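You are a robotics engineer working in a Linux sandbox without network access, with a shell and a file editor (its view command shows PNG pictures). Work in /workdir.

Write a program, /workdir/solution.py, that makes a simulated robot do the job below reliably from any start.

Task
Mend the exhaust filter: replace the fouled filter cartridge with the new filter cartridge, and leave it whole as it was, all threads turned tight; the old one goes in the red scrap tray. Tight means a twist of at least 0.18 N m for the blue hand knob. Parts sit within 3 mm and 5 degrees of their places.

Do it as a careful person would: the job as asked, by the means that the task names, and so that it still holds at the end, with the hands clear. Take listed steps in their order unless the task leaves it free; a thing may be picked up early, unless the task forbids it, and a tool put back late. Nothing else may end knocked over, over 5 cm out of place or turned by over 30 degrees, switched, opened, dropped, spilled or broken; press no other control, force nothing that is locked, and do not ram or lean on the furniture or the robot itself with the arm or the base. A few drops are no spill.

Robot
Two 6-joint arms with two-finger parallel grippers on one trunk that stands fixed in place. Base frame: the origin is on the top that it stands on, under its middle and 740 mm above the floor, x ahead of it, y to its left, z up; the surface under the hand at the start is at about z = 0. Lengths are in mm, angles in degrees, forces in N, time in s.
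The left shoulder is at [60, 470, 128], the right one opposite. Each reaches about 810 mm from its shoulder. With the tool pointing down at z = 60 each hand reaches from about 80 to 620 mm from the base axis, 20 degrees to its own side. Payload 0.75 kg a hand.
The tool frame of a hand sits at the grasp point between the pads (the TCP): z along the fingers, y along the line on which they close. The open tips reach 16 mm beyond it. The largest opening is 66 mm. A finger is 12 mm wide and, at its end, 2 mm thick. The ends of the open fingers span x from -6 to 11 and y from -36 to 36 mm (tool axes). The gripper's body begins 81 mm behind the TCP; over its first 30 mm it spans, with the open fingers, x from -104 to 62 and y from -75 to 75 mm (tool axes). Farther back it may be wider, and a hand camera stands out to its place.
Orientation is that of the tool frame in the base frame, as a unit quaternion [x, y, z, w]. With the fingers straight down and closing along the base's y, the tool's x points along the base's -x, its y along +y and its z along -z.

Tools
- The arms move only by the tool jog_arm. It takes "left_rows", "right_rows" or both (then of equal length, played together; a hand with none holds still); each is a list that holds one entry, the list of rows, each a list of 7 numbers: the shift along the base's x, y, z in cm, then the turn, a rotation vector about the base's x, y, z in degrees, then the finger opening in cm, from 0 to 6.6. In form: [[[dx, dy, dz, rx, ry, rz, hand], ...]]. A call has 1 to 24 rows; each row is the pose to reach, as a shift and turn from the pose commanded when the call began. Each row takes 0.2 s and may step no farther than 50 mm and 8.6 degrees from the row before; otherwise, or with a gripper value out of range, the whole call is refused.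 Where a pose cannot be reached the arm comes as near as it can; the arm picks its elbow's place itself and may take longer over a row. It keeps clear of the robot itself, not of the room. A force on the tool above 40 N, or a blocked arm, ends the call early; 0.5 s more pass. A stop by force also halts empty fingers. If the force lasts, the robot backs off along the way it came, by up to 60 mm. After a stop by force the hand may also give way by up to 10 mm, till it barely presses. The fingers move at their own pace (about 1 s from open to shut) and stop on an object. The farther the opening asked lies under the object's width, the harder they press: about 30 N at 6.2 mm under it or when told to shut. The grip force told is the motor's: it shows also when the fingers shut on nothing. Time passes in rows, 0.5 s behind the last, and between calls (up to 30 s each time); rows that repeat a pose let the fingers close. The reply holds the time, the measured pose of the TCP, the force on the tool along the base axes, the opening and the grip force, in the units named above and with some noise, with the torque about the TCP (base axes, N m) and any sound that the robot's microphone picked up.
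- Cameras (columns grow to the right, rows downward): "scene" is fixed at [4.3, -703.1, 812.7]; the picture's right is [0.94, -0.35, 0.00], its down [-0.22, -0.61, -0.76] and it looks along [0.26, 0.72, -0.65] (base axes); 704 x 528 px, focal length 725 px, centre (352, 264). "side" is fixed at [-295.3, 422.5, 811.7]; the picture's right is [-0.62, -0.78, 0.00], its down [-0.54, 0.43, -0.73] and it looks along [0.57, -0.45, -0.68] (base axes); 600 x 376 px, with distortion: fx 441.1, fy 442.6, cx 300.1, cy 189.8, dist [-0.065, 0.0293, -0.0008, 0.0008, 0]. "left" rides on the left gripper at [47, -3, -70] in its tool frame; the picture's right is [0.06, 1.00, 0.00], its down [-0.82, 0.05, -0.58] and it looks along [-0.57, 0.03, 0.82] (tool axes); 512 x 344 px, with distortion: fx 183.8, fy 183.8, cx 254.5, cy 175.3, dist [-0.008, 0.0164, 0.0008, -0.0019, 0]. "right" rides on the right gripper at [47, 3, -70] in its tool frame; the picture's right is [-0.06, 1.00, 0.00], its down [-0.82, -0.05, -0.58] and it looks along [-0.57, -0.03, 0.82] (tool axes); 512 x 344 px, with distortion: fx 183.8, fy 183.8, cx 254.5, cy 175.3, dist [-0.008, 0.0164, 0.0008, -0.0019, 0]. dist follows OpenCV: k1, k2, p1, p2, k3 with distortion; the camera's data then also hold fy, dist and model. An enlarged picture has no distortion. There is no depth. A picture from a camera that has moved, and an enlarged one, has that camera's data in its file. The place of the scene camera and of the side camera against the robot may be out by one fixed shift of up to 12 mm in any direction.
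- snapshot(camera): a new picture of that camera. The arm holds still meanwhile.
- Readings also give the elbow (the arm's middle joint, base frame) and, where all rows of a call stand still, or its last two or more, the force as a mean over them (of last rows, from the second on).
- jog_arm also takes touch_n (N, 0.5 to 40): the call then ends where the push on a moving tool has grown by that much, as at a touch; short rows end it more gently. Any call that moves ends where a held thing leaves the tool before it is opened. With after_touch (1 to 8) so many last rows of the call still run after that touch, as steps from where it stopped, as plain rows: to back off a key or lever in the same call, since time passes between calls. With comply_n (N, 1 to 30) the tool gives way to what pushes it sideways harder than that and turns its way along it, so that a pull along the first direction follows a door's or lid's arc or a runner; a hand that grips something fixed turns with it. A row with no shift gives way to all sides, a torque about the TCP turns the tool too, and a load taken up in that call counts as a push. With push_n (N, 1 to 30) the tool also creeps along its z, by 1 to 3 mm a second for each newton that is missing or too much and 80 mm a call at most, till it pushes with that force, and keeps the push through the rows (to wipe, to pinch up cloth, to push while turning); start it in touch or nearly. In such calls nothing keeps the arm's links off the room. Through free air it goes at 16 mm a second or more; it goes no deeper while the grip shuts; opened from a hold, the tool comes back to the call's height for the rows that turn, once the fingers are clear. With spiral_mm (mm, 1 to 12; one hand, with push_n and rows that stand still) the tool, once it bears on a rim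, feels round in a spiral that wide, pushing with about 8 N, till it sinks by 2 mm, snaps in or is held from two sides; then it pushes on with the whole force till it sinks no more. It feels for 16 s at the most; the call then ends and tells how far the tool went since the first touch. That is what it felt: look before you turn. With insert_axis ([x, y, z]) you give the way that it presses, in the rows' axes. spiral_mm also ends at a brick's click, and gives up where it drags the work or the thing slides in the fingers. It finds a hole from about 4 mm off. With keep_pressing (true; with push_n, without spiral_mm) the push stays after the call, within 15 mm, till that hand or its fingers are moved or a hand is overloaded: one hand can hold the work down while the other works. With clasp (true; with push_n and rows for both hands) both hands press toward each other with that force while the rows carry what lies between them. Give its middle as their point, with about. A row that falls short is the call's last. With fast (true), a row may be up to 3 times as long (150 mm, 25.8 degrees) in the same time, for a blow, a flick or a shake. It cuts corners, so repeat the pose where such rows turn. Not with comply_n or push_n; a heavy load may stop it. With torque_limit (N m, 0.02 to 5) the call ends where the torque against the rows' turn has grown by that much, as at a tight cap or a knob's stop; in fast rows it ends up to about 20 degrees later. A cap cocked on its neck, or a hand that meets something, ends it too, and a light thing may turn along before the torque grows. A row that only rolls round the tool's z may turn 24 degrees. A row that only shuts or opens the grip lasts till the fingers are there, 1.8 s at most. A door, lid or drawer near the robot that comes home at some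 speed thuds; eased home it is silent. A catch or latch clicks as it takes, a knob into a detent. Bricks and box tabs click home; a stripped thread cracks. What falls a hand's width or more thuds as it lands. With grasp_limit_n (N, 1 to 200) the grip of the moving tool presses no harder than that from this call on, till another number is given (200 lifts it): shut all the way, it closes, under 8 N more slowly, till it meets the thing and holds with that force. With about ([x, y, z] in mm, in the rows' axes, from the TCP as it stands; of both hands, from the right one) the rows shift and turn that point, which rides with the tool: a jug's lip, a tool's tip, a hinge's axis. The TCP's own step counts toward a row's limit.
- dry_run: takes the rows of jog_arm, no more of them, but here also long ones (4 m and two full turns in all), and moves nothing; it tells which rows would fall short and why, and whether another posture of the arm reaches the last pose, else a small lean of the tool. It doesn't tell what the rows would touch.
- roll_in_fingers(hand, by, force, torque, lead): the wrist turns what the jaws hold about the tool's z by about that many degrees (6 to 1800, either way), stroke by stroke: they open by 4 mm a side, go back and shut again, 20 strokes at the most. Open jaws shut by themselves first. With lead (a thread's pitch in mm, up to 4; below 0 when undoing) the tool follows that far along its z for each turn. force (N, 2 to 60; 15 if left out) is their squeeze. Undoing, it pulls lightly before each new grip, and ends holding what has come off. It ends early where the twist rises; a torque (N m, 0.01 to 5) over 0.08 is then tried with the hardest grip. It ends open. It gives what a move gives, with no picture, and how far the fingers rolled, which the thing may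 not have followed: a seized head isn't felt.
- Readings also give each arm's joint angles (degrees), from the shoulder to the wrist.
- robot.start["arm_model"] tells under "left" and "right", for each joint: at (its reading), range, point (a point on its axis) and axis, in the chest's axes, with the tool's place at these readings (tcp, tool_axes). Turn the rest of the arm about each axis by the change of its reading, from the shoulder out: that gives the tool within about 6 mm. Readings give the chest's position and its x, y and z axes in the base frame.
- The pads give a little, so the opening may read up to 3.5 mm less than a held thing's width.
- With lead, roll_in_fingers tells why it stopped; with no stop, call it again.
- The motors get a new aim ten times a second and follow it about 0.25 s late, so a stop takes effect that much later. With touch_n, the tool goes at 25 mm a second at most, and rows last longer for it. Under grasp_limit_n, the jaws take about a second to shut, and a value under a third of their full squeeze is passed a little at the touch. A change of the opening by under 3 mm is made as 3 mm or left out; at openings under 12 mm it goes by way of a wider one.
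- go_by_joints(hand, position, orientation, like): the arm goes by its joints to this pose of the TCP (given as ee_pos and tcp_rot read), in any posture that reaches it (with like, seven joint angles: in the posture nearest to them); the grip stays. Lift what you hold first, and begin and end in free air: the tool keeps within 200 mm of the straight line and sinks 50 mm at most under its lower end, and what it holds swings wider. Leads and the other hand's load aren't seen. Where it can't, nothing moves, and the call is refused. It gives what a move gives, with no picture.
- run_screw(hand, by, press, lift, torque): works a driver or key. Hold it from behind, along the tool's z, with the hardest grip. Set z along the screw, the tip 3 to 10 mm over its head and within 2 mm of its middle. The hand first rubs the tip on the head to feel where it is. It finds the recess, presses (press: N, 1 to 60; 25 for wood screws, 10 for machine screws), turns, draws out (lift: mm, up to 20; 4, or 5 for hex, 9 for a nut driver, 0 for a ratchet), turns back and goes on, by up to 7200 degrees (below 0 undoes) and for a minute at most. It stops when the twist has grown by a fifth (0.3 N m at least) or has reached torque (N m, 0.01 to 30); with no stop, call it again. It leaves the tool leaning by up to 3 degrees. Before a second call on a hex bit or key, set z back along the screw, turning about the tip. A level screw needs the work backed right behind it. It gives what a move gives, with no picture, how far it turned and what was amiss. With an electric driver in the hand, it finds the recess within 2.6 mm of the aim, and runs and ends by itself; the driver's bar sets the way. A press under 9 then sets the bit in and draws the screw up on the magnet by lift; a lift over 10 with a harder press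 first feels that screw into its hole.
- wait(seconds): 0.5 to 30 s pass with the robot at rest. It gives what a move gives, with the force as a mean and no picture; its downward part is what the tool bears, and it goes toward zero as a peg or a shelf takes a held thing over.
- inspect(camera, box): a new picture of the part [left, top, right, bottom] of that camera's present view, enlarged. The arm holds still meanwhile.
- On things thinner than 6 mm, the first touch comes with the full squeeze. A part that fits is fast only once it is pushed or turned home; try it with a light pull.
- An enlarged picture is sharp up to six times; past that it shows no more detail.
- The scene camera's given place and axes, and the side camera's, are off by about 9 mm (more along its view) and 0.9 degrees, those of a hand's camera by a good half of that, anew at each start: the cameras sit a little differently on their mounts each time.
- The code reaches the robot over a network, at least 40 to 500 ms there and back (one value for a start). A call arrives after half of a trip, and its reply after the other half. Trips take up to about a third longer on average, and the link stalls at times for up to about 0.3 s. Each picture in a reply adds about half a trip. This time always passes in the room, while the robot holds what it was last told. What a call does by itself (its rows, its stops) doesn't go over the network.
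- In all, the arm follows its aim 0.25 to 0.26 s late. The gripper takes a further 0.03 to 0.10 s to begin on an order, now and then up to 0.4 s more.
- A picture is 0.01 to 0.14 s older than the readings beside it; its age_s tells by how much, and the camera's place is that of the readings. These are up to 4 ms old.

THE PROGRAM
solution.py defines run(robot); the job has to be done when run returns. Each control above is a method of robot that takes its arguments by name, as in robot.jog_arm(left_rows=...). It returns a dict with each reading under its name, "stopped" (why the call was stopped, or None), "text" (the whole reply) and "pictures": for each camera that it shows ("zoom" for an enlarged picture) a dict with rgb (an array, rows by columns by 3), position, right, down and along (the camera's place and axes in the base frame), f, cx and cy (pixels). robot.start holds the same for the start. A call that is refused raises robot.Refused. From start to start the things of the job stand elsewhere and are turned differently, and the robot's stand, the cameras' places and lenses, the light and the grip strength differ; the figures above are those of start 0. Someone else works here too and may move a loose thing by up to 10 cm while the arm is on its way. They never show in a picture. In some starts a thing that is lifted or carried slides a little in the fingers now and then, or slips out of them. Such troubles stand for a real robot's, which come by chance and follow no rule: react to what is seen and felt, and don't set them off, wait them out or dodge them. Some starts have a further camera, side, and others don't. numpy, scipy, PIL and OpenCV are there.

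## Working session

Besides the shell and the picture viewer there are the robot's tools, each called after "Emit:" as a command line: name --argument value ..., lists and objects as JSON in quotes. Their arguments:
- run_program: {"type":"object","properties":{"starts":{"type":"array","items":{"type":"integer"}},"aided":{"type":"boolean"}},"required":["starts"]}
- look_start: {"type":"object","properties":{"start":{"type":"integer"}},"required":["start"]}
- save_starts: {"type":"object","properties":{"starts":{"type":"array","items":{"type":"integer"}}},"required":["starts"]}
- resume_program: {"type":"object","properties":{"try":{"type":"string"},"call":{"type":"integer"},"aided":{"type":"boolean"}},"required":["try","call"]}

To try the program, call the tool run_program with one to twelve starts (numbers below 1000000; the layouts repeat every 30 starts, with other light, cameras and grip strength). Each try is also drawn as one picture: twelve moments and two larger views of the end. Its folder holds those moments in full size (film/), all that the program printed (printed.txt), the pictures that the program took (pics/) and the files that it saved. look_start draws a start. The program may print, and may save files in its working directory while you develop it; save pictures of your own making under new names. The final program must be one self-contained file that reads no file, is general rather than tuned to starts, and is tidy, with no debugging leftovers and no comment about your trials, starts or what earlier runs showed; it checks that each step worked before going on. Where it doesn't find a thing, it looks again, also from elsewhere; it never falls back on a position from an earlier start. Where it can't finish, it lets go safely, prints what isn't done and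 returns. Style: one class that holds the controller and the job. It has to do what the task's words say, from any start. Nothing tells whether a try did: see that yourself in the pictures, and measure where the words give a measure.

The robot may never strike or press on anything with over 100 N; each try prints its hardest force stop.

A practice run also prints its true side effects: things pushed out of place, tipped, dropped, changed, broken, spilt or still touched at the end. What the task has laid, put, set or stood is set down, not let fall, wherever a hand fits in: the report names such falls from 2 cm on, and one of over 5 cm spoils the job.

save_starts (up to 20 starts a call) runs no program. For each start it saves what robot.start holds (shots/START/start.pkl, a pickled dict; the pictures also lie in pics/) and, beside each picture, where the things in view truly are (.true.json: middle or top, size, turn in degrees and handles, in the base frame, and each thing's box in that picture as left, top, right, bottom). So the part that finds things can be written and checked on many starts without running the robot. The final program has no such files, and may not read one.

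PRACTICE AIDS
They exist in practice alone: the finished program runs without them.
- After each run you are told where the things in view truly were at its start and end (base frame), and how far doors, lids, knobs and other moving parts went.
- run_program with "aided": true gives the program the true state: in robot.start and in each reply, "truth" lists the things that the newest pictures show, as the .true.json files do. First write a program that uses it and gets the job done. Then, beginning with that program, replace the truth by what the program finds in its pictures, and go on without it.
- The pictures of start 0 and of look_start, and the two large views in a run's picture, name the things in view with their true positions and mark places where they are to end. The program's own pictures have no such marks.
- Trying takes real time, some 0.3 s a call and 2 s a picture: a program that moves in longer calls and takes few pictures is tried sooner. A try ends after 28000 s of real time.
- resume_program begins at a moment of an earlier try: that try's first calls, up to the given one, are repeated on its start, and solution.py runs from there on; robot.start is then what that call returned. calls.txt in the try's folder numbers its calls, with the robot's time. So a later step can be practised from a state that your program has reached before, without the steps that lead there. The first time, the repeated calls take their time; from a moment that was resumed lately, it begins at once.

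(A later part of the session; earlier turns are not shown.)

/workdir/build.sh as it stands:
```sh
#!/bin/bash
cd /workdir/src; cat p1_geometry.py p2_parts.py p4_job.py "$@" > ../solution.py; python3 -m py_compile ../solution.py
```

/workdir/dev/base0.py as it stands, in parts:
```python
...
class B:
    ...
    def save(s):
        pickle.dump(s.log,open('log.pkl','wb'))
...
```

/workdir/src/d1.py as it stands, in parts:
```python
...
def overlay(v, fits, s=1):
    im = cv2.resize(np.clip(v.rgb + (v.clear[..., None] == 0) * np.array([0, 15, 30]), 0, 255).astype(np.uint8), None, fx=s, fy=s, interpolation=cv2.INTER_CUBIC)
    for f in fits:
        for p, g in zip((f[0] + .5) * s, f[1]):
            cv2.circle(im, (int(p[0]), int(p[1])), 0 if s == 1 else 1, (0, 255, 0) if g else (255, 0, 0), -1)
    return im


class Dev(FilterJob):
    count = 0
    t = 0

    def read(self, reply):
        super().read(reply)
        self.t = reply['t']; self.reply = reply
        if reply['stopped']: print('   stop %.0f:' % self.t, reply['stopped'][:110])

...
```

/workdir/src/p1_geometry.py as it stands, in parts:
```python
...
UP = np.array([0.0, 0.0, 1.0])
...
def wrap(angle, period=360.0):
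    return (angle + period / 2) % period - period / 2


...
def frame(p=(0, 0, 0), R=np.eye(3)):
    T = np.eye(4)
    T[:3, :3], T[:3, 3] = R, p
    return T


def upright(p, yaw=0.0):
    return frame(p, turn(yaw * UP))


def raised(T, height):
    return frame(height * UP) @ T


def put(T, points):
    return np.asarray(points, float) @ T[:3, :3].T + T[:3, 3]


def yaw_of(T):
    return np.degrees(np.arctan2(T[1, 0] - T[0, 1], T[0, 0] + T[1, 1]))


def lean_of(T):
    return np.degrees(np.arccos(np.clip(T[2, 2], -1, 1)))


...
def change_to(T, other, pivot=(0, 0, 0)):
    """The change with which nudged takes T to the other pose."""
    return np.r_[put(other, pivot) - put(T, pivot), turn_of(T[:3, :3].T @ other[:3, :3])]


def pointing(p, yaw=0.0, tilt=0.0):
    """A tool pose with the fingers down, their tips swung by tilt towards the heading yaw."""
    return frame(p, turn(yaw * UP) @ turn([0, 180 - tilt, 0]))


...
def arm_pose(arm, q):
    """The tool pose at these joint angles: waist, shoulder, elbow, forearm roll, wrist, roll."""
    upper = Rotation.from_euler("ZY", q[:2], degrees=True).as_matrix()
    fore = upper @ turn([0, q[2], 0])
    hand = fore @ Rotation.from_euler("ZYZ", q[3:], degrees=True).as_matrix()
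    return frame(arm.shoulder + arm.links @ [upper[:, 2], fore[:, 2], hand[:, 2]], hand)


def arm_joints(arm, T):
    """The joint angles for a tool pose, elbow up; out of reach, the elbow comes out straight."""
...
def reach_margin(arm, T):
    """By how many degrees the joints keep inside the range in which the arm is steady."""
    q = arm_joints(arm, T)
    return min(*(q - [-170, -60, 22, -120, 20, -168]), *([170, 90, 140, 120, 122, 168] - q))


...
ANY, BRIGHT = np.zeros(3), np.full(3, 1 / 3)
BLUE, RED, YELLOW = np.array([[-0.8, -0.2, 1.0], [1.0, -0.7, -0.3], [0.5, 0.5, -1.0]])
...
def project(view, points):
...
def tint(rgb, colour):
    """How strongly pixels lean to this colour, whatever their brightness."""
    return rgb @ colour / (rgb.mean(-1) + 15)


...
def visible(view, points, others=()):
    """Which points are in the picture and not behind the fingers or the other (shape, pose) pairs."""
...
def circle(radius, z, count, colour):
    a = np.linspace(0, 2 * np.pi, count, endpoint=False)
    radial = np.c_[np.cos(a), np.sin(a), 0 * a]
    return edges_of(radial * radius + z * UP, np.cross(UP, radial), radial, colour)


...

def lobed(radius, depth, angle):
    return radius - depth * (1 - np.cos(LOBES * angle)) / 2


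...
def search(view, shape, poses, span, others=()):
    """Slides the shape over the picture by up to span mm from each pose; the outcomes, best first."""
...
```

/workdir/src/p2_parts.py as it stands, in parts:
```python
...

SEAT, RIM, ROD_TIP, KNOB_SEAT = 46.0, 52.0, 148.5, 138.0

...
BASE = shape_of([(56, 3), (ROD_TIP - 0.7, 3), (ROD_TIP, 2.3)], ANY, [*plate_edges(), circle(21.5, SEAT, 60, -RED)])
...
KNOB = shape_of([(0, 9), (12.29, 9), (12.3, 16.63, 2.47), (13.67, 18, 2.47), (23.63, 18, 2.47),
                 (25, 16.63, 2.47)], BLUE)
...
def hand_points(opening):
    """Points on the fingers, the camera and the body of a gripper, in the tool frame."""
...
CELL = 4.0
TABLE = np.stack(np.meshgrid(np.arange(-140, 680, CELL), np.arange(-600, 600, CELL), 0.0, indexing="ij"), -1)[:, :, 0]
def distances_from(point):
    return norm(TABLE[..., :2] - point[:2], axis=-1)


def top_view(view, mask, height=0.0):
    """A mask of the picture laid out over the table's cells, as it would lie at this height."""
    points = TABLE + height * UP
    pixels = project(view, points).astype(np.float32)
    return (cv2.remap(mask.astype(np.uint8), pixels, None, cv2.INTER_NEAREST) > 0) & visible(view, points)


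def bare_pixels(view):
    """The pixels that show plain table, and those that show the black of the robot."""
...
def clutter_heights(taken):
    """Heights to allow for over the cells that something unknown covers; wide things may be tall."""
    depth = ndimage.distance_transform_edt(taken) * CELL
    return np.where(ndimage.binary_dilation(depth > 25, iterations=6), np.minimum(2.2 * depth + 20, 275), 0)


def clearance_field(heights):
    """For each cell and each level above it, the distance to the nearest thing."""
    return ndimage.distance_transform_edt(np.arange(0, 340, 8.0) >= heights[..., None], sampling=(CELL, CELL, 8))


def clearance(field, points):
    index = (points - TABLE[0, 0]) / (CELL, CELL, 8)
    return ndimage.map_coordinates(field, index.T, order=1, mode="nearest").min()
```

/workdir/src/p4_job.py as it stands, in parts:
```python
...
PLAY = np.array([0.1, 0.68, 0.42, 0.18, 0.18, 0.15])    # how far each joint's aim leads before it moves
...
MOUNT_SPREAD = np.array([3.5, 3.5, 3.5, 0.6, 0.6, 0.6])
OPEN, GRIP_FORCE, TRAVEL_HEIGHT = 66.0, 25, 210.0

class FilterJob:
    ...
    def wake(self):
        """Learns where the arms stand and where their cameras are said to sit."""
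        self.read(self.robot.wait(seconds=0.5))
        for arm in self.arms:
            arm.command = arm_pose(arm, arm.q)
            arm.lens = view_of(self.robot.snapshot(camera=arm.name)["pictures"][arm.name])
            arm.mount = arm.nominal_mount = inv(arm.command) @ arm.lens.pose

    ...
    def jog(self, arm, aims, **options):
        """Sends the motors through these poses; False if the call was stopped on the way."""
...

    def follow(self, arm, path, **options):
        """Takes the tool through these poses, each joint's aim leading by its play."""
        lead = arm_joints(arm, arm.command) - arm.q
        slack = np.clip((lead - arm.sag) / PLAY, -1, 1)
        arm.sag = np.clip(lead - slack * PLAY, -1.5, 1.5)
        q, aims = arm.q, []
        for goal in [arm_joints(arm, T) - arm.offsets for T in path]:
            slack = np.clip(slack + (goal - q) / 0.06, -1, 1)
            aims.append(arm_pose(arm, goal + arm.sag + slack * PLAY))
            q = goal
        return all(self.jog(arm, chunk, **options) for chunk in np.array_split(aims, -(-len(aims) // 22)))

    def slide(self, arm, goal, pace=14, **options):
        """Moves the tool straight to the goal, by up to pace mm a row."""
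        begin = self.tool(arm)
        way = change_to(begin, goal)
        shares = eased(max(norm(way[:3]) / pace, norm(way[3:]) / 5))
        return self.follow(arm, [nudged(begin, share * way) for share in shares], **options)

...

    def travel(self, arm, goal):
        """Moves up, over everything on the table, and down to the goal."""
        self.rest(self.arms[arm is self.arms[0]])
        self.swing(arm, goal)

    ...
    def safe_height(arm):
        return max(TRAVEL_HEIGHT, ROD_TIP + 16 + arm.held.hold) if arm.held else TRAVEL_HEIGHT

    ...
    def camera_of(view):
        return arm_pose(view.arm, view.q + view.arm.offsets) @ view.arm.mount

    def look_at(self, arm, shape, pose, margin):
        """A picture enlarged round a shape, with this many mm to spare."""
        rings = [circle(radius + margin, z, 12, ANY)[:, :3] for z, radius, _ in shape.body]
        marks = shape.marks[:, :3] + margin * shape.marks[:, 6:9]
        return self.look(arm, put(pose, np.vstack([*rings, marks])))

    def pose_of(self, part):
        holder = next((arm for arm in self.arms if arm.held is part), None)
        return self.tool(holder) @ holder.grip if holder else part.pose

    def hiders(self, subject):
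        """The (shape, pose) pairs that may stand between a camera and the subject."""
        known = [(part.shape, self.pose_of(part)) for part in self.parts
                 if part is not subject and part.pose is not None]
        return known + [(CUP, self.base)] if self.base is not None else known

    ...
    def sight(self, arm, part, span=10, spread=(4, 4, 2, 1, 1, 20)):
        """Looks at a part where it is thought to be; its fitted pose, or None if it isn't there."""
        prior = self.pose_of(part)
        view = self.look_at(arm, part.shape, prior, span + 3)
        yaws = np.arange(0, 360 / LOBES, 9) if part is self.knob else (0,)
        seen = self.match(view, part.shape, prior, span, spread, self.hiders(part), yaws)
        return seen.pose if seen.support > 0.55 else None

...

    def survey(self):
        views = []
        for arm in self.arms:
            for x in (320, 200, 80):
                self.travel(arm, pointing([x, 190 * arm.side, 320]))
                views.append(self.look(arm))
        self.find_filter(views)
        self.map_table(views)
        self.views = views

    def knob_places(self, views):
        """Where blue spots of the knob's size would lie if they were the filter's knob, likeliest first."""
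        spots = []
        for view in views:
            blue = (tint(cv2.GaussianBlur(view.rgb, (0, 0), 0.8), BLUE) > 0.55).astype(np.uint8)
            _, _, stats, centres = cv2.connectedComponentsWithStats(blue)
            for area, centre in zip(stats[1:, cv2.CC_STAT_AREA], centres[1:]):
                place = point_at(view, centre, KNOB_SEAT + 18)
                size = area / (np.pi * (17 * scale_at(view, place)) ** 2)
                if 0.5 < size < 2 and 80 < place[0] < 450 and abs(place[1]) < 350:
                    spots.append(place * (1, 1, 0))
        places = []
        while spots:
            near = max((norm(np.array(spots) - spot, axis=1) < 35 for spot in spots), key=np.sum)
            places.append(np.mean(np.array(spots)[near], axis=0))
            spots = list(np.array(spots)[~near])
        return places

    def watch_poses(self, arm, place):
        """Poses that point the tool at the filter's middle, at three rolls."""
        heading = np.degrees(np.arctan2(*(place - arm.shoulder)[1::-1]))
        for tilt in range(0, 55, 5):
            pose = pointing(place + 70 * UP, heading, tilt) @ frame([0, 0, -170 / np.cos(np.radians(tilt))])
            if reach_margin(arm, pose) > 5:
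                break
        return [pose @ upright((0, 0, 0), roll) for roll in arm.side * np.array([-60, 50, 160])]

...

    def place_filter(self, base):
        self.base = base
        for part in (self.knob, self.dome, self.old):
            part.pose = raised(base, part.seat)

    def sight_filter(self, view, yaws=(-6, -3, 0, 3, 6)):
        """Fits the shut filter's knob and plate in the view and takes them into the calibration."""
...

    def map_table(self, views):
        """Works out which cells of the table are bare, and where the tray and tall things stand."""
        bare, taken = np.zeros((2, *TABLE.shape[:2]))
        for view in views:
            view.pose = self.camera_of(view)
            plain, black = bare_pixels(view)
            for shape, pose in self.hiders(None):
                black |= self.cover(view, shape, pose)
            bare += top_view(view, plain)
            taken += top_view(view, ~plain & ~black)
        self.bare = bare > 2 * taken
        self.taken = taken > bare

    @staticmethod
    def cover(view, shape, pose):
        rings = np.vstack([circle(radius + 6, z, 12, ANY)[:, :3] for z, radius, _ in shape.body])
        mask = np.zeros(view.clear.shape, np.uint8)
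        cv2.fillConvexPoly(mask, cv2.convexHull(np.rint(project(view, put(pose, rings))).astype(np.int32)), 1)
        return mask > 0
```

View /workdir/v/a.png

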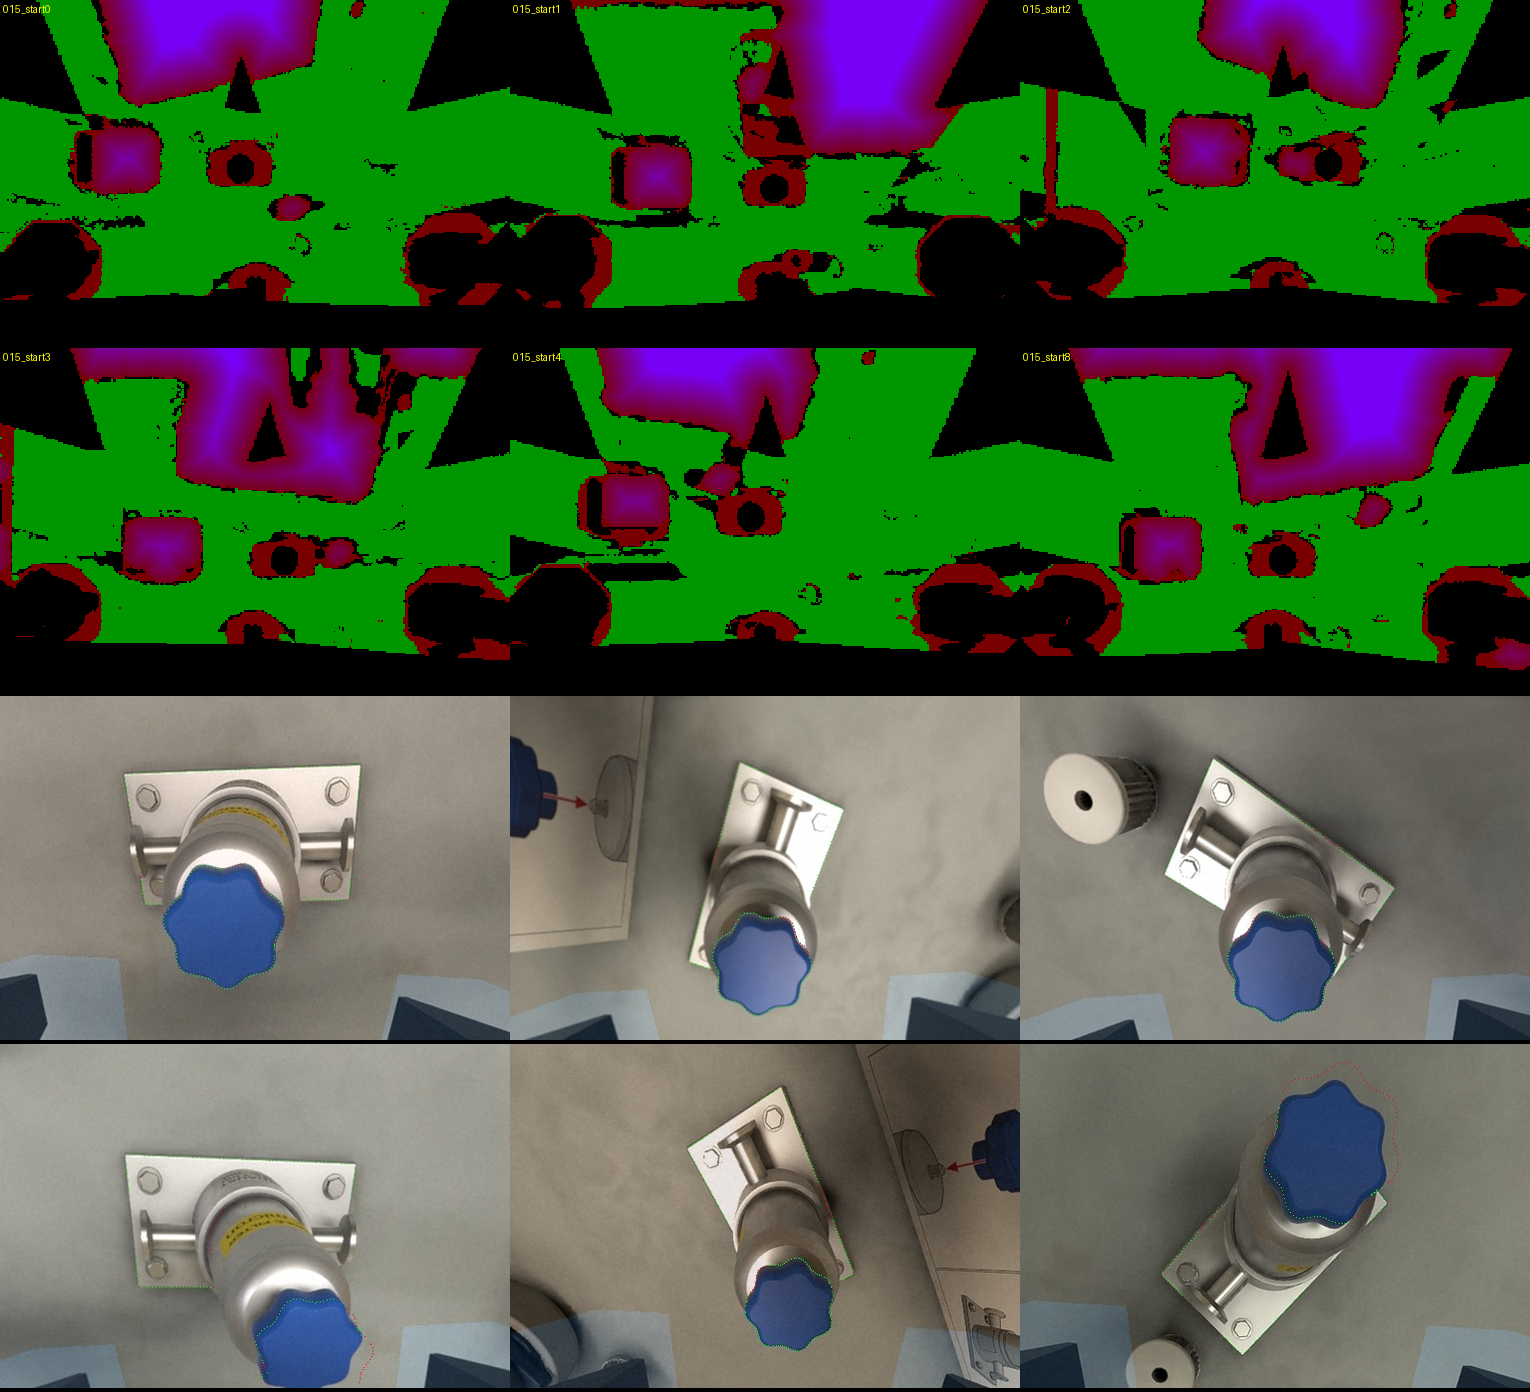

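```bash
cd /workdir; python3 - <<'E'
s=open('src/p4_job.py').read()
# motion: learn the sag only after free moves
a=s.index('    def follow('); b=s.index('    def slide(')
s=s[:a]+'''    def follow(self, arm, path, free=True, **options):
        """Takes the tool through these poses, each joint's aim leading by its play.

        What the aims still lead by at the end of a move through free air is put down to sag.
        """
        slack = np.clip((arm_joints(arm, arm.command) - arm.q - arm.sag) / PLAY, -1, 1)
        q, aims = arm.q, []
        for goal in [arm_joints(arm, T) - arm.offsets for T in path]:
            slack = np.clip(slack + (goal - q) / 0.06, -1, 1)
            aims.append(arm_pose(arm, goal + arm.sag + slack * PLAY))
            q = goal
        done = all(self.jog(arm, chunk, **options) for chunk in np.array_split(aims, -(-len(aims) // 22)))
        if done and free:
            lead = arm_joints(arm, arm.command) - arm.q
            arm.sag = np.clip(np.clip(arm.sag, lead - PLAY, lead + PLAY), -1.5, 1.5)
        return done

'''+s[b:]
s=s.replace('''    def travel(self, arm, goal):''','''    def press(self, arm, goal, depth, pace=4):
        """Aims this far below the goal (above it, if negative); by how much the tool falls short."""
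        aim = raised(goal, -depth)
        self.slide(arm, aim, pace, free=False)
        return (self.tool(arm)[2, 3] - aim[2, 3]) * np.sign(depth)

    def ease(self, arm):
        """Takes the strain off the arm where it stands."""
        arm.command = arm.command.copy()
        self.jog(arm, [arm_pose(arm, arm.q + arm.sag)] * 2)

    def travel(self, arm, goal):'''.replace('''        arm.command = arm.command.copy()
''',''))
a=s.index('    def survey('); b=s.index('    def knob_places')
s=s[:a]+'''    def survey(self):
        views = []
        for arm in self.arms:
            for x in (320, 200, 80):
                self.travel(arm, pointing([x, 190 * arm.side, 320]))
                views.append(self.look(arm))
        self.find_filter(views)
        for view in views:
            view.pose = self.camera_of(view)
        self.tray = tray_in(views)
        if self.tray is None:
            raise RuntimeError("the scrap tray was not found")
        self.locate(self.new, views)
        self.map_table(views)

'''+s[b:]
a=s.index('    def watch_poses('); b=s.index('    def place_filter')
s=s[:a]+'''    def nearest_arm(self, point):
        return min(self.arms, key=lambda arm: norm(point - arm.shoulder))

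    @staticmethod
    def watch_pose(arm, point, roll, height=240):
        """A pose at this height and with this roll of the last joint that points the tool at the point."""
        heading = np.degrees(np.arctan2(*(point - arm.shoulder)[1::-1]))
        for tilt in range(0, 60, 5):
            pose = pointing(point, heading, tilt) @ frame([0, 0, (point[2] - height) / np.cos(np.radians(tilt))])
            if reach_margin(arm, pose) > 5:
                break
        return pose @ upright((0, 0, 0), roll * arm.side)

    def find_filter(self, views):
        """Finds the filter and, from its look in many pictures, how the arms' readings are out."""
        def sighted(arm, roll, margin, *yaws):
            self.travel(arm, self.watch_pose(arm, put(self.base, 70 * UP), roll))
            corners = [surround(BASE, self.base, margin), surround(KNOB, self.knob.pose, 15)]
            return self.sight_filter(self.look(arm, np.vstack(corners)), *yaws)

        for place in self.knob_places(views):
            self.place_filter(upright(place))
            near = self.nearest_arm(place)
            if sighted(near, -60, 35, np.arange(-90, 90, 5)):
                break
        else:
            raise RuntimeError("the filter was not found")
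        far = self.arms[near is self.arms[0]]
        for arm, roll in ((near, 50), (near, 160), (far, -60), (far, 50), (far, 160)):
            sighted(arm, roll, 25)
        for view in views:
            self.sight_filter(view)

'''+s[b:]
a=s.index('    def look_at('); b=s.index('    def pose_of')
s=s[:a]+s[b:]
s=s.replace("view = self.look_at(arm, part.shape, prior, span + 3)","view = self.look(arm, surround(part.shape, prior, span + 3))")
a=s.index('    def map_table(')
s=s[:a]+'''    def map_table(self, views):
        """Works out which cells of the table are bare, and what height to allow for over the others."""
        bare, taken = np.zeros((2, *TABLE.shape[:2]))
        for view in views:
            plain, black = bare_pixels(view)
            bare += top_view(view, plain)
            taken += top_view(view, ~plain & ~black, others=self.hiders(None))
        self.bare = ndimage.binary_closing(bare > 2 * taken, iterations=2)
        known = (distances_from(self.base[:3, 3]) < 75) | (distances_from(self.new.pose[:3, 3]) < 45) | \\
            (distances_from(self.tray) < 110)
        self.clutter = clutter_heights(~self.bare & ~known)

    def locate(self, part, views=()):
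        """Finds a part on the table: first where the views suggest, then looking from all round."""
        last = part.pose[:3, 3] * (1, 1, 0) if part.pose is not None else np.array([200.0, 0, 0])
        part.pose = None
        spots = sorted((np.array([x, y, 0]) for x in (60, 190, 320) for y in (-220, -70, 70, 220)),
                       key=lambda spot: norm(spot - last))
        for spot in [None, last, *spots]:
            if spot is not None:
                arm = self.nearest_arm(spot)
                self.travel(arm, self.watch_pose(arm, spot, -60, 290))
                views = [self.look(arm)]
            for guess in guesses(views, part.shape, self.hiders(part))[:2]:
                arm = self.nearest_arm(guess[:3, 3])
                self.travel(arm, self.watch_pose(arm, guess[:3, 3], -60))
                part.pose = guess
                part.pose = self.sight(arm, part, span=16)
                if part.pose is not None:
                    return
        raise RuntimeError(f"the {part.name} was not found")

    # -------------------------------------------------------------- planning

    def obstacles(self, but):
        """The clearance field of everything but this part."""
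        heights = self.clutter.copy()
        local = np.abs(put(inv(self.base), TABLE))
        columns = [(distances_from(np.zeros(3)) < 45, 330), (distances_from(self.tray) < 90, 36),
                   ((local[..., 0] < 34) & (local[..., 1] < 63), 42), (distances_from(self.base[:3, 3]) < 30, RIM),
                   (distances_from(self.base[:3, 3]) < 5, ROD_TIP)]
        for part in self.parts:
            if part is not but and part.pose is not None:
                corners = surround(part.shape, part.pose, 0)
                middle = put(part.pose, part.shape.middle)
                columns.append((distances_from(middle) < norm((corners - middle)[:, :2], axis=1).max(),
                                corners[:, 2].max()))
        for cells, height in columns:
            heights[cells] = np.maximum(heights[cells], height)
        return clearance_field(heights)

    def tool_cost(self, arm, part, tool, field):
        """How awkward it is to bring the hand down to this pose; infinite if it can't be done."""
        top = max(TRAVEL_HEIGHT, ROD_TIP + 16 + part.hold) - tool[2, 3]
        reach = min(reach_margin(arm, tool), reach_margin(arm, raised(tool, top)))
        room = clearance(field, put(tool, hand_points(OPEN))) if field is not None else np.inf
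        if reach < 0 or room < 7:
            return np.inf
        facing = np.degrees(np.arctan2(tool[1, 1], -tool[0, 1])) - 90
        return max(0, 12 - reach) + max(0, 30 - room) + abs(wrap(facing)) / 25

    def on_rod(self, pose):
        return norm((pose - self.base)[:2, 3]) < 8

    def best_pose(self, arm, part, grip, place, field):
        """The cost and the pose of the held part at the turn about its axis that suits the arm best."""
        field = None if self.on_rod(place) else field
        poses = [place @ upright((0, 0, 0), yaw) for yaw in range(0, 360, 15)]
        costs = [self.tool_cost(arm, part, pose @ inv(grip), field) for pose in poses]
        if part is self.dome and self.on_rod(place):
            costs = np.add(costs, 30 * (np.arange(len(poses)) > 0))
        return min(costs), poses[int(np.argmin(costs))]

    def plan_pick(self, part, place):
        """The arm and the tool pose with which to take the part, so that it can go to the place."""
        field = self.obstacles(part)
        point = put(part.pose, part.hold * UP)
        plans = []
        for tilt in (0, 8, 16, 24, 32, 40) if part is not self.knob else (0,):
            for arm in self.arms:
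                tools = [pointing(point, yaw, tilt) for yaw in range(-180, 180, 15)]
                costs = [self.tool_cost(arm, part, T, None if self.on_rod(part.pose) else field) for T in tools]
                for i in np.argsort(costs)[:4 if part is self.dome else 1]:
                    if np.isfinite(costs[i]):
                        grip = inv(tools[i]) @ part.pose
                        onward = self.best_pose(arm, part, grip, place, field)[0] if place is not None else 0
                        plans.append((tilt + costs[i] + onward, arm, tools[i]))
            if plans and min(plan[0] for plan in plans) < tilt + 8:
                break
        cost, arm, tool = min(plans, key=lambda plan: plan[0], default=(np.inf, None, None))
        if not np.isfinite(cost):
            raise RuntimeError(f"no hand can take the {part.name} where it is")
        return arm, tool

    def free_place(self, arm, part):
        """A place on bare table near the filter where the held part can stand and be taken again."""
        field = self.obstacles(part)
        room = np.minimum(ndimage.distance_transform_edt(self.bare) * CELL, field[..., 0])
        cost = distances_from(self.base[:3, 3]) + 4 * np.maximum(0, 100 - room) + \\
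            np.maximum(0, distances_from(arm.shoulder) - 420) + np.maximum(0, 130 - TABLE[..., 0])
        cost[room < 45] = np.inf
        for _ in range(30):
            spot = TABLE[np.unravel_index(np.argmin(cost), cost.shape)]
            awkward, pose = self.best_pose(arm, part, arm.grip, upright(spot), field)
            if np.isfinite(cost.min()) and awkward < 15:
                return pose
            cost[distances_from(spot) < 25] = np.inf
        raise RuntimeError(f"there is no room to set the {part.name} down")

    # -------------------------------------------------------------- handling

    def pick(self, part, place):
        """Takes the part in a way that suits the place it will go to, and lifts it; gives the arm."""
        for _ in range(6):
            arm, tool = self.plan_pick(part, place)
            planned = part.pose[:3, 3]
            above = part.shape.body[-1, 0] - part.hold + 16
            self.travel(arm, raised(tool, above + 45))
            for rise in (above + 10, 0):
                seen = self.sight(arm, part)
                if seen is None:
                    self.locate(part)
                    break
                part.pose = upright(seen[:3, 3], yaw_of(part.pose))
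                tool = frame(put(part.pose, part.hold * UP), tool[:3, :3])
                self.settle(arm, raised(tool, rise), across=1.5, tries=3)
            else:
                if self.grasp(arm, part):
                    self.lift(arm)
                    return arm
        raise RuntimeError(f"the {part.name} could not be taken")

    def grasp(self, arm, part):
        self.set_fingers(arm, 0)
        if abs(arm.width - part.width) > 5:
            self.set_fingers(arm, OPEN)
            return False
        arm.held, arm.grip = part, inv(self.tool(arm)) @ part.pose
        return True

    def lift(self, arm):
        tool = self.tool(arm)
        self.slide(arm, raised(tool, self.safe_height(arm) - tool[2, 3]), 9, free=False)
        self.check_grip(arm)

    def check_grip(self, arm):
        """Sees how the held part sits in the fingers."""
        part = arm.held
        seen = self.sight(arm, part, span=8, spread=(3, 3, 4, 3, 3, 20)) if arm.width > part.width - 6 else None
        if seen is None:
            raise LookupError(f"the {part.name} has slipped")
        if part is not self.knob:
            seen = seen @ upright((0, 0, 0), -yaw_of(inv(self.pose_of(part)) @ seen))
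        arm.grip = inv(self.tool(arm)) @ seen

    def release(self, arm):
        part = arm.held
        self.ease(arm)
        part.pose = self.pose_of(part)
        self.set_fingers(arm, OPEN)
        arm.held = None

    def set_down(self, arm, place):
        """Stands the held part at the place and lets go once it rests there."""
        part = arm.held
        self.travel(arm, raised(place, 40) @ inv(arm.grip))
        self.check_grip(arm)
        tool = place @ inv(arm.grip)
        self.settle(arm, raised(tool, 10), across=3, along=3, tries=2)
        if not any(self.press(arm, tool, depth) > 4 for depth in (4, 8, 12, 16)):
            raise RuntimeError(f"the {part.name} met no ground")
        self.release(arm)
        part.pose = upright(part.pose[:3, 3] * (1, 1, 0) + place[2, 3] * UP, yaw_of(part.pose))

    def set_aside(self, arm):
        self.set_down(arm, self.free_place(arm, arm.held))

    def scrap(self, arm):
        part = arm.held
        place = self.best_pose(arm, part, arm.grip, upright(self.tray + 4 * UP), self.obstacles(part))[1]
        self.set_down(arm, place)

    def seat_of(self, part):
        return raised(self.base, part.seat)

    def sight_base(self, arm):
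        """How the filter's base lies as this arm sees it from where it is now."""
        view = self.look(arm, surround(BASE, self.base, 10))
        seen = self.match(view, BASE, self.base, 6, (2, 2, 2, 0.5, 0.5, 1), self.hiders(None))
        return seen.pose if seen.support > 0.5 else self.base

    def line_up(self, arm):
        """Holds the part just over the rod; gives the pose at which it would be seated."""
        part = arm.held
        seat = self.best_pose(arm, part, arm.grip, self.seat_of(part), None)[1]
        over = raised(seat, ROD_TIP + 12 - part.seat) @ inv(arm.grip)
        aside = max((frame(over[:3, 1] * step) @ over for step in (-45, 45)), key=lambda T: reach_margin(arm, T))
        self.travel(arm, aside)
        seat = self.sight_base(arm) @ inv(self.base) @ seat
        self.slide(arm, over)
        self.check_grip(arm)
        self.settle(arm, raised(seat, ROD_TIP + 7 - part.seat) @ inv(arm.grip), arm.grip[:3, 3], 1.0, 3)
        return seat

    def thread(self, arm):
        """Lowers the held cartridge or dome over the rod onto its seat."""
        part = arm.held
        seat = self.line_up(arm)
        length = part.shape.body[-1, 0]
        before = raised(seat, ROD_TIP - length + 13 - part.seat)
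        self.slide(arm, before @ inv(arm.grip), 6, free=False)
        for shift in [(0, 0), (0, 0), (1.2, 0), (-0.6, 1), (-0.6, -1), (-1.2, 0), (0.6, -1), (0.6, 1)]:
            self.check_grip(arm)
            self.settle(arm, frame([*shift, 0]) @ before @ inv(arm.grip), put(arm.grip, length * UP), 0.7, 3)
            self.press(arm, frame([*shift, 0]) @ seat @ inv(arm.grip), 0.01 if part is self.dome else -16)
            if self.pose_of(part)[2, 3] < ROD_TIP - length - 3:
                self.press(arm, seat @ inv(arm.grip), 6)
                self.check_grip(arm)
                if self.pose_of(part)[2, 3] < part.seat + 2:
                    self.release(arm)
                    part.pose = seat
                    return
            self.slide(arm, before @ inv(arm.grip), 6, free=False)
        raise RuntimeError(f"the {part.name} would not go onto the rod")

    # -------------------------------------------------------------- the knob

    def knob_tool(self, arm, roll):
        """The pose in which the hand holds the knob on the rod, at this angle of the last joint."""
        q = arm_joints(arm, pointing(put(self.knob.pose, self.knob.hold * UP)))
        return arm_pose(arm, [*q[:5], roll])

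    def comes_off(self, arm):
        """Pulls lightly at the held knob; True if the hand rises with it."""
        tool = self.tool(arm)
        if self.press(arm, tool, -9) < 4:
            return True
        self.ease(arm)
        return False

    def unscrew(self):
        knob, arm = self.knob, self.nearest_arm(self.base[:3, 3])
        self.travel(arm, raised(self.knob_tool(arm, STROKE / 2), 40))
        for stroke in range(16):
            self.settle(arm, self.knob_tool(arm, STROKE / 2), across=1.2, along=2, tries=4)
            if not self.grasp(arm, knob):
                raise RuntimeError("the knob could not be taken")
            self.roll(arm, -STROKE)
            if stroke >= 2 and self.comes_off(arm):
                self.lift(arm)
                return arm
            self.set_fingers(arm, 48)
            arm.held, knob.pose = None, raised(knob.pose, PITCH * STROKE / 360)
            self.roll(arm, STROKE)
        raise RuntimeError("the knob would not come off")

    def work(self):
        self.wake()
        self.survey()
        self.set_aside(self.unscrew())
        self.set_aside(self.pick(self.dome, None))
        self.scrap(self.pick(self.old, upright(self.tray)))
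        for part in (self.new, self.dome):
            self.thread(self.pick(part, self.seat_of(part)))
'''
s=s.replace("OPEN, GRIP_FORCE, TRAVEL_HEIGHT = 66.0, 25, 210.0","OPEN, GRIP_FORCE, TRAVEL_HEIGHT, STROKE = 66.0, 25, 210.0, 320.0")
s=s.replace("            planned = part.pose[:3, 3]\n","")
s=s.replace('''        aim = raised(goal, -depth)
        self.slide(arm, aim, pace, free=False)
        return (self.tool(arm)[2, 3] - aim[2, 3]) * np.sign(depth)''','''        aim = raised(goal, -depth)
        self.slide(arm, aim, pace, free=False)
        return abs(self.tool(arm)[2, 3] - aim[2, 3])''')
open('src/p4_job.py','w').write(s)

s=open('src/p2_parts.py').read()
s=s.replace("SEAT, RIM, ROD_TIP, KNOB_SEAT = 46.0, 52.0, 148.5, 138.0","SEAT, RIM, ROD_TIP, KNOB_SEAT, PITCH = 46.0, 52.0, 148.5, 138.0, 1.0")
s=s.replace('''def top_view(view, mask, height=0.0):''','''def top_view(view, mask, height=0.0, others=()):''')
s=s.replace('''    return (cv2.remap(mask.astype(np.uint8), pixels, None, cv2.INTER_NEAREST) > 0) & visible(view, points)
''','''    cells = cv2.remap(mask.astype(np.uint8), pixels, None, cv2.INTER_NEAREST) > 0
    cells[cells] = visible(view, points[cells], others)
    return cells


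def tray_in(views):
    """The middle of the red patch that is most like the scrap tray in size, or None."""
    best, middle = 0.5, None
    for view in views:
        red = top_view(view, tint(cv2.GaussianBlur(view.rgb, (0, 0), 1), RED) > 0.7, 25)
        labels, count = ndimage.label(ndimage.binary_closing(red, iterations=3))
        for label in range(1, count + 1):
            centre, sides, _ = cv2.minAreaRect(TABLE[labels == label][:, :2].astype(np.float32))
            unlike = norm(np.sort(sides) / (120, 150) - 1)
            if unlike < best:
                best, middle = unlike, np.array([*centre, 0])
    return middle


def guesses(views, shape, others):
    """Poses at which the shape may be standing on the table, likeliest first."""
    tiles = [upright(point) for point in TABLE[30:160:9, 50:250:9].reshape(-1, 3)]
    found = []
    for view in views:
        shown = visible(view, np.array([put(tile, shape.middle) for tile in tiles]))
        found += search(view, shape, [tile for tile, show in zip(tiles, shown) if show], 22, others)[:4]
    poses = []
    for guess in sorted(found, key=lambda guess: -guess.score):
        if all(norm((guess.pose - pose)[:3, 3]) > 25 for pose in poses):
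            poses.append(guess.pose)
    return poses
''')
s=s.replace('''    depth = ndimage.distance_transform_edt(taken) * CELL
    return np.where(ndimage.binary_dilation(depth > 25, iterations=6), np.minimum(2.2 * depth + 20, 275), 0)''','''    wide = ndimage.distance_transform_edt(taken) * CELL > 14
    whole = ndimage.distance_transform_edt(~wide) * CELL < 14 + 30
    depth = ndimage.distance_transform_edt(whole) * CELL - 30
    return np.where(depth > 0, np.minimum(2.2 * depth + 20, 275), 0)''')
open('src/p2_parts.py','w').write(s)

s=open('src/p1_geometry.py').read()
s=s.replace('''def lobed(''','''def surround(shape, pose, margin):
    """Points all round the shape at this pose, with this many mm to spare."""
    rings = [circle(radius + margin, z, 12, ANY)[:, :3] for z, radius, _ in shape.body]
    return put(pose, np.vstack([*rings, shape.marks[:, :3] + margin * shape.marks[:, 6:9]]))


def lobed(''')
open('src/p1_geometry.py','w').write(s)

s=open('src/d1.py').read()
a=s.index('class Dev')
s=s[:a]+'''class Counter:
    def __init__(self, robot, n=0): self.robot, self.n, self.start, self.Refused = robot, n, robot.start, robot.Refused

    def __getattr__(self, name):
        def call(**k):
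            self.n += 1
            return getattr(self.robot, name)(**k)
        return call


LOG = open('log.txt', 'w', buffering=1)
def log(*a): print(*a, file=LOG)


class Dev(FilterJob):
    count = 0
    t = 0

    def read(self, reply):
        super().read(reply)
        self.t = reply['t']; self.reply = reply
        if reply['stopped']: log('   STOP %.0f:' % self.t, reply['stopped'][:140])
        for line in reply['text'].split('\\n'):
            if 'sound' in line.lower() or 'heard' in line.lower(): log('   SOUND %.0f' % self.t, line[:160])

    def look(self, arm, points=None):
        v = super().look(arm, points)
        self.count += 1; v.number = self.count; v.fits = []
        v.held = arm.held.name if arm.held else None
        return v

    def match(self, view, shape, prior, span, spread, others=(), yaws=(0,)):
        r = super().match(view, shape, prior, span, spread, others, yaws)
        name = [n for n in ('KNOB', 'BASE', 'DOME', 'CARTRIDGE') if globals()[n] is shape][0]
        if hasattr(r, 'points') and (r.support > .6 or not view.fits):
            view.fits.append((project(view, put(r.pose, r.points)), r.good))
        Image.fromarray(overlay(view, view.fits)).save('o%03d.jpg' % view.number, quality=92)
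        self.matched = '  v%d %s sup %.2f d %s at %s' % (view.number, name, r.support, change_to(prior, r.pose, shape.middle), r.pose[:3, 3].round(1))
        if self.verbose:
            log(self.matched)
            pickle.dump(dict(rgb=view.rgb.astype(np.uint8), f=view.f, centre=view.centre, dist=view.dist, pose=view.pose, clear=view.clear, name=name, prior=prior, others=others, held=view.held, base=self.base, fit=r.pose, spread=spread, span=span), open('m%03d.pkl' % view.number, 'wb'))
        return r

    verbose = False

    def find_filter(self, views):
        super().find_filter(views)
        for a in self.arms: log(a.name, a.offsets, change_to(a.nominal_mount, a.mount))
        log('base', self.base[:2, 3], 'res', norm(self.last[:-24].reshape(-1, 6), axis=1).round(1))
        self.verbose = True

    def settle(self, arm, goal, point=(0, 0, 0), *a, **k):
        n = self.robot.n
        ok = super().settle(arm, goal, point, *a, **k)
        log('  settle', ok, self.robot.n - n, change_to(goal, self.tool(arm), point), 'z %.0f' % goal[2, 3])
        return ok

    def press(self, arm, goal, depth, *a):
        r = super().press(arm, goal, depth, *a)
        log('  press %.0f short %.1f' % (depth, r), change_to(goal, self.tool(arm))[:3], 'F', arm.force, 'foot', self.pose_of(arm.held)[:3, 3] if arm.held else '')
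        return r

    def plan_pick(self, part, place):
        arm, T = super().plan_pick(part, place)
        log('  plan', part.name, arm.name, T[:3, 3], 'tilt %.0f yaw %.0f' % (180 - lean_of(T), np.degrees(np.arctan2(-T[0, 1], T[1, 1]))))
        return arm, T

    def set_fingers(self, arm, opening, *a):
        super().set_fingers(arm, opening, *a)
        if opening == 0: log('  width %.1f' % arm.width)

    def dump(self, name):
        robot, self.robot = self.robot, None
        sightings, self.sightings = self.sightings, []
        pickle.dump(self.__dict__, open('state_%s_%d.pkl' % (name, robot.n), 'wb'))
        self.robot, self.sightings = robot, sightings


def traced(name):
    def method(self, *a, **k):
        log('%s  call %d t %.0f' % (name.upper(), self.robot.n, self.t), *[x.name for x in a if hasattr(x, 'name')])
        self.dump(name)
        return getattr(FilterJob, name)(self, *a, **k)
    setattr(Dev, name, method)


for _name in ('unscrew', 'pick', 'set_aside', 'scrap', 'thread', 'locate', 'screw', 'tighten'):
    if hasattr(FilterJob, _name): traced(_name)
'''
open('src/d1.py','w').write(s)
E
cat > src/r1.py <<'E'


def run(robot):
    j = Dev(Counter(robot))
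    try:
        j.work()
    except Exception as e:
        import traceback; traceback.print_exc(file=LOG); print('FAILED', repr(e))
    j.dump('end')
E
./build.sh d1.py r1.py
```

```text
(no output)
```

Emit:
run_program --starts '[2,4]'

```text
start 2: the program ran to its end; ended at 541 s after 259 calls; force stops 0; side effects: wf dome is still touched; picture: runs/016_start2/film.png
truly, at the start (base frame, mm): new filter cartridge middle [279.0, -26.0, 37.0], turned -93.0 degrees; steel filter dome middle [285.0, -120.0, 92.0], turned -90.0 degrees; blue hand knob middle [285.0, -120.0, 150.0], turned -90.0 degrees; scrap top [305.0, 165.0, 4.0], turned -90.0 degrees; red scrap tray middle [305.0, 165.0, 18.0], turned -90.0 degrees; filter leaflet middle [588.0, -50.0, 133.0], turned -110.0 degrees
truly, at the end (base frame, mm): new filter cartridge middle [285.0, -120.0, 83.0], turned 171.0 degrees; steel filter dome middle [285.0, -120.0, 96.0], turned -90.0 degrees; blue hand knob middle [143.0, -125.0, 13.0], turned 59.0 degrees; fouled filter cartridge middle [311.0, 160.0, 41.0], turned -43.0 degrees; scrap top [305.0, 165.0, 4.0], turned -90.0 degrees; filter leaflet middle [588.0, -50.0, 133.0], turned -110.0 degrees; red scrap tray middle [305.0, 165.0, 18.0], turned -90.0 degrees
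FAILED LookupError('the dome has slipped')

start 4: the program ran to its end; ended at 293 s after 147 calls; force stops 0; side effects: none; picture: runs/016_start4/film.png
truly, at the start (base frame, mm): new filter cartridge middle [358.0, 94.0, 37.0], turned -144.0 degrees; steel filter dome middle [285.0, 30.0, 92.0], turned -90.0 degrees; blue hand knob middle [285.0, 30.0, 150.0], turned -90.0 degrees; scrap top [305.0, 315.0, 4.0], turned -90.0 degrees; red scrap tray middle [305.0, 315.0, 18.0], turned -90.0 degrees; filter leaflet middle [610.0, 127.0, 133.0], turned -99.0 degrees
truly, at the end (base frame, mm): new filter cartridge middle [358.0, 94.0, 37.0], turned -144.0 degrees; steel filter dome middle [154.0, -9.0, 46.0], turned -96.0 degrees; blue hand knob middle [146.0, 93.0, 13.0], turned -77.0 degrees; fouled filter cartridge middle [308.0, 318.0, 41.0], turned -90.0 degrees; scrap top [305.0, 315.0, 4.0], turned -90.0 degrees; red scrap tray middle [305.0, 315.0, 18.0], turned -90.0 degrees; filter leaflet middle [610.0, 127.0, 133.0], turned -99.0 degrees
FAILED RuntimeError('no hand can take the new cartridge where it is')
```

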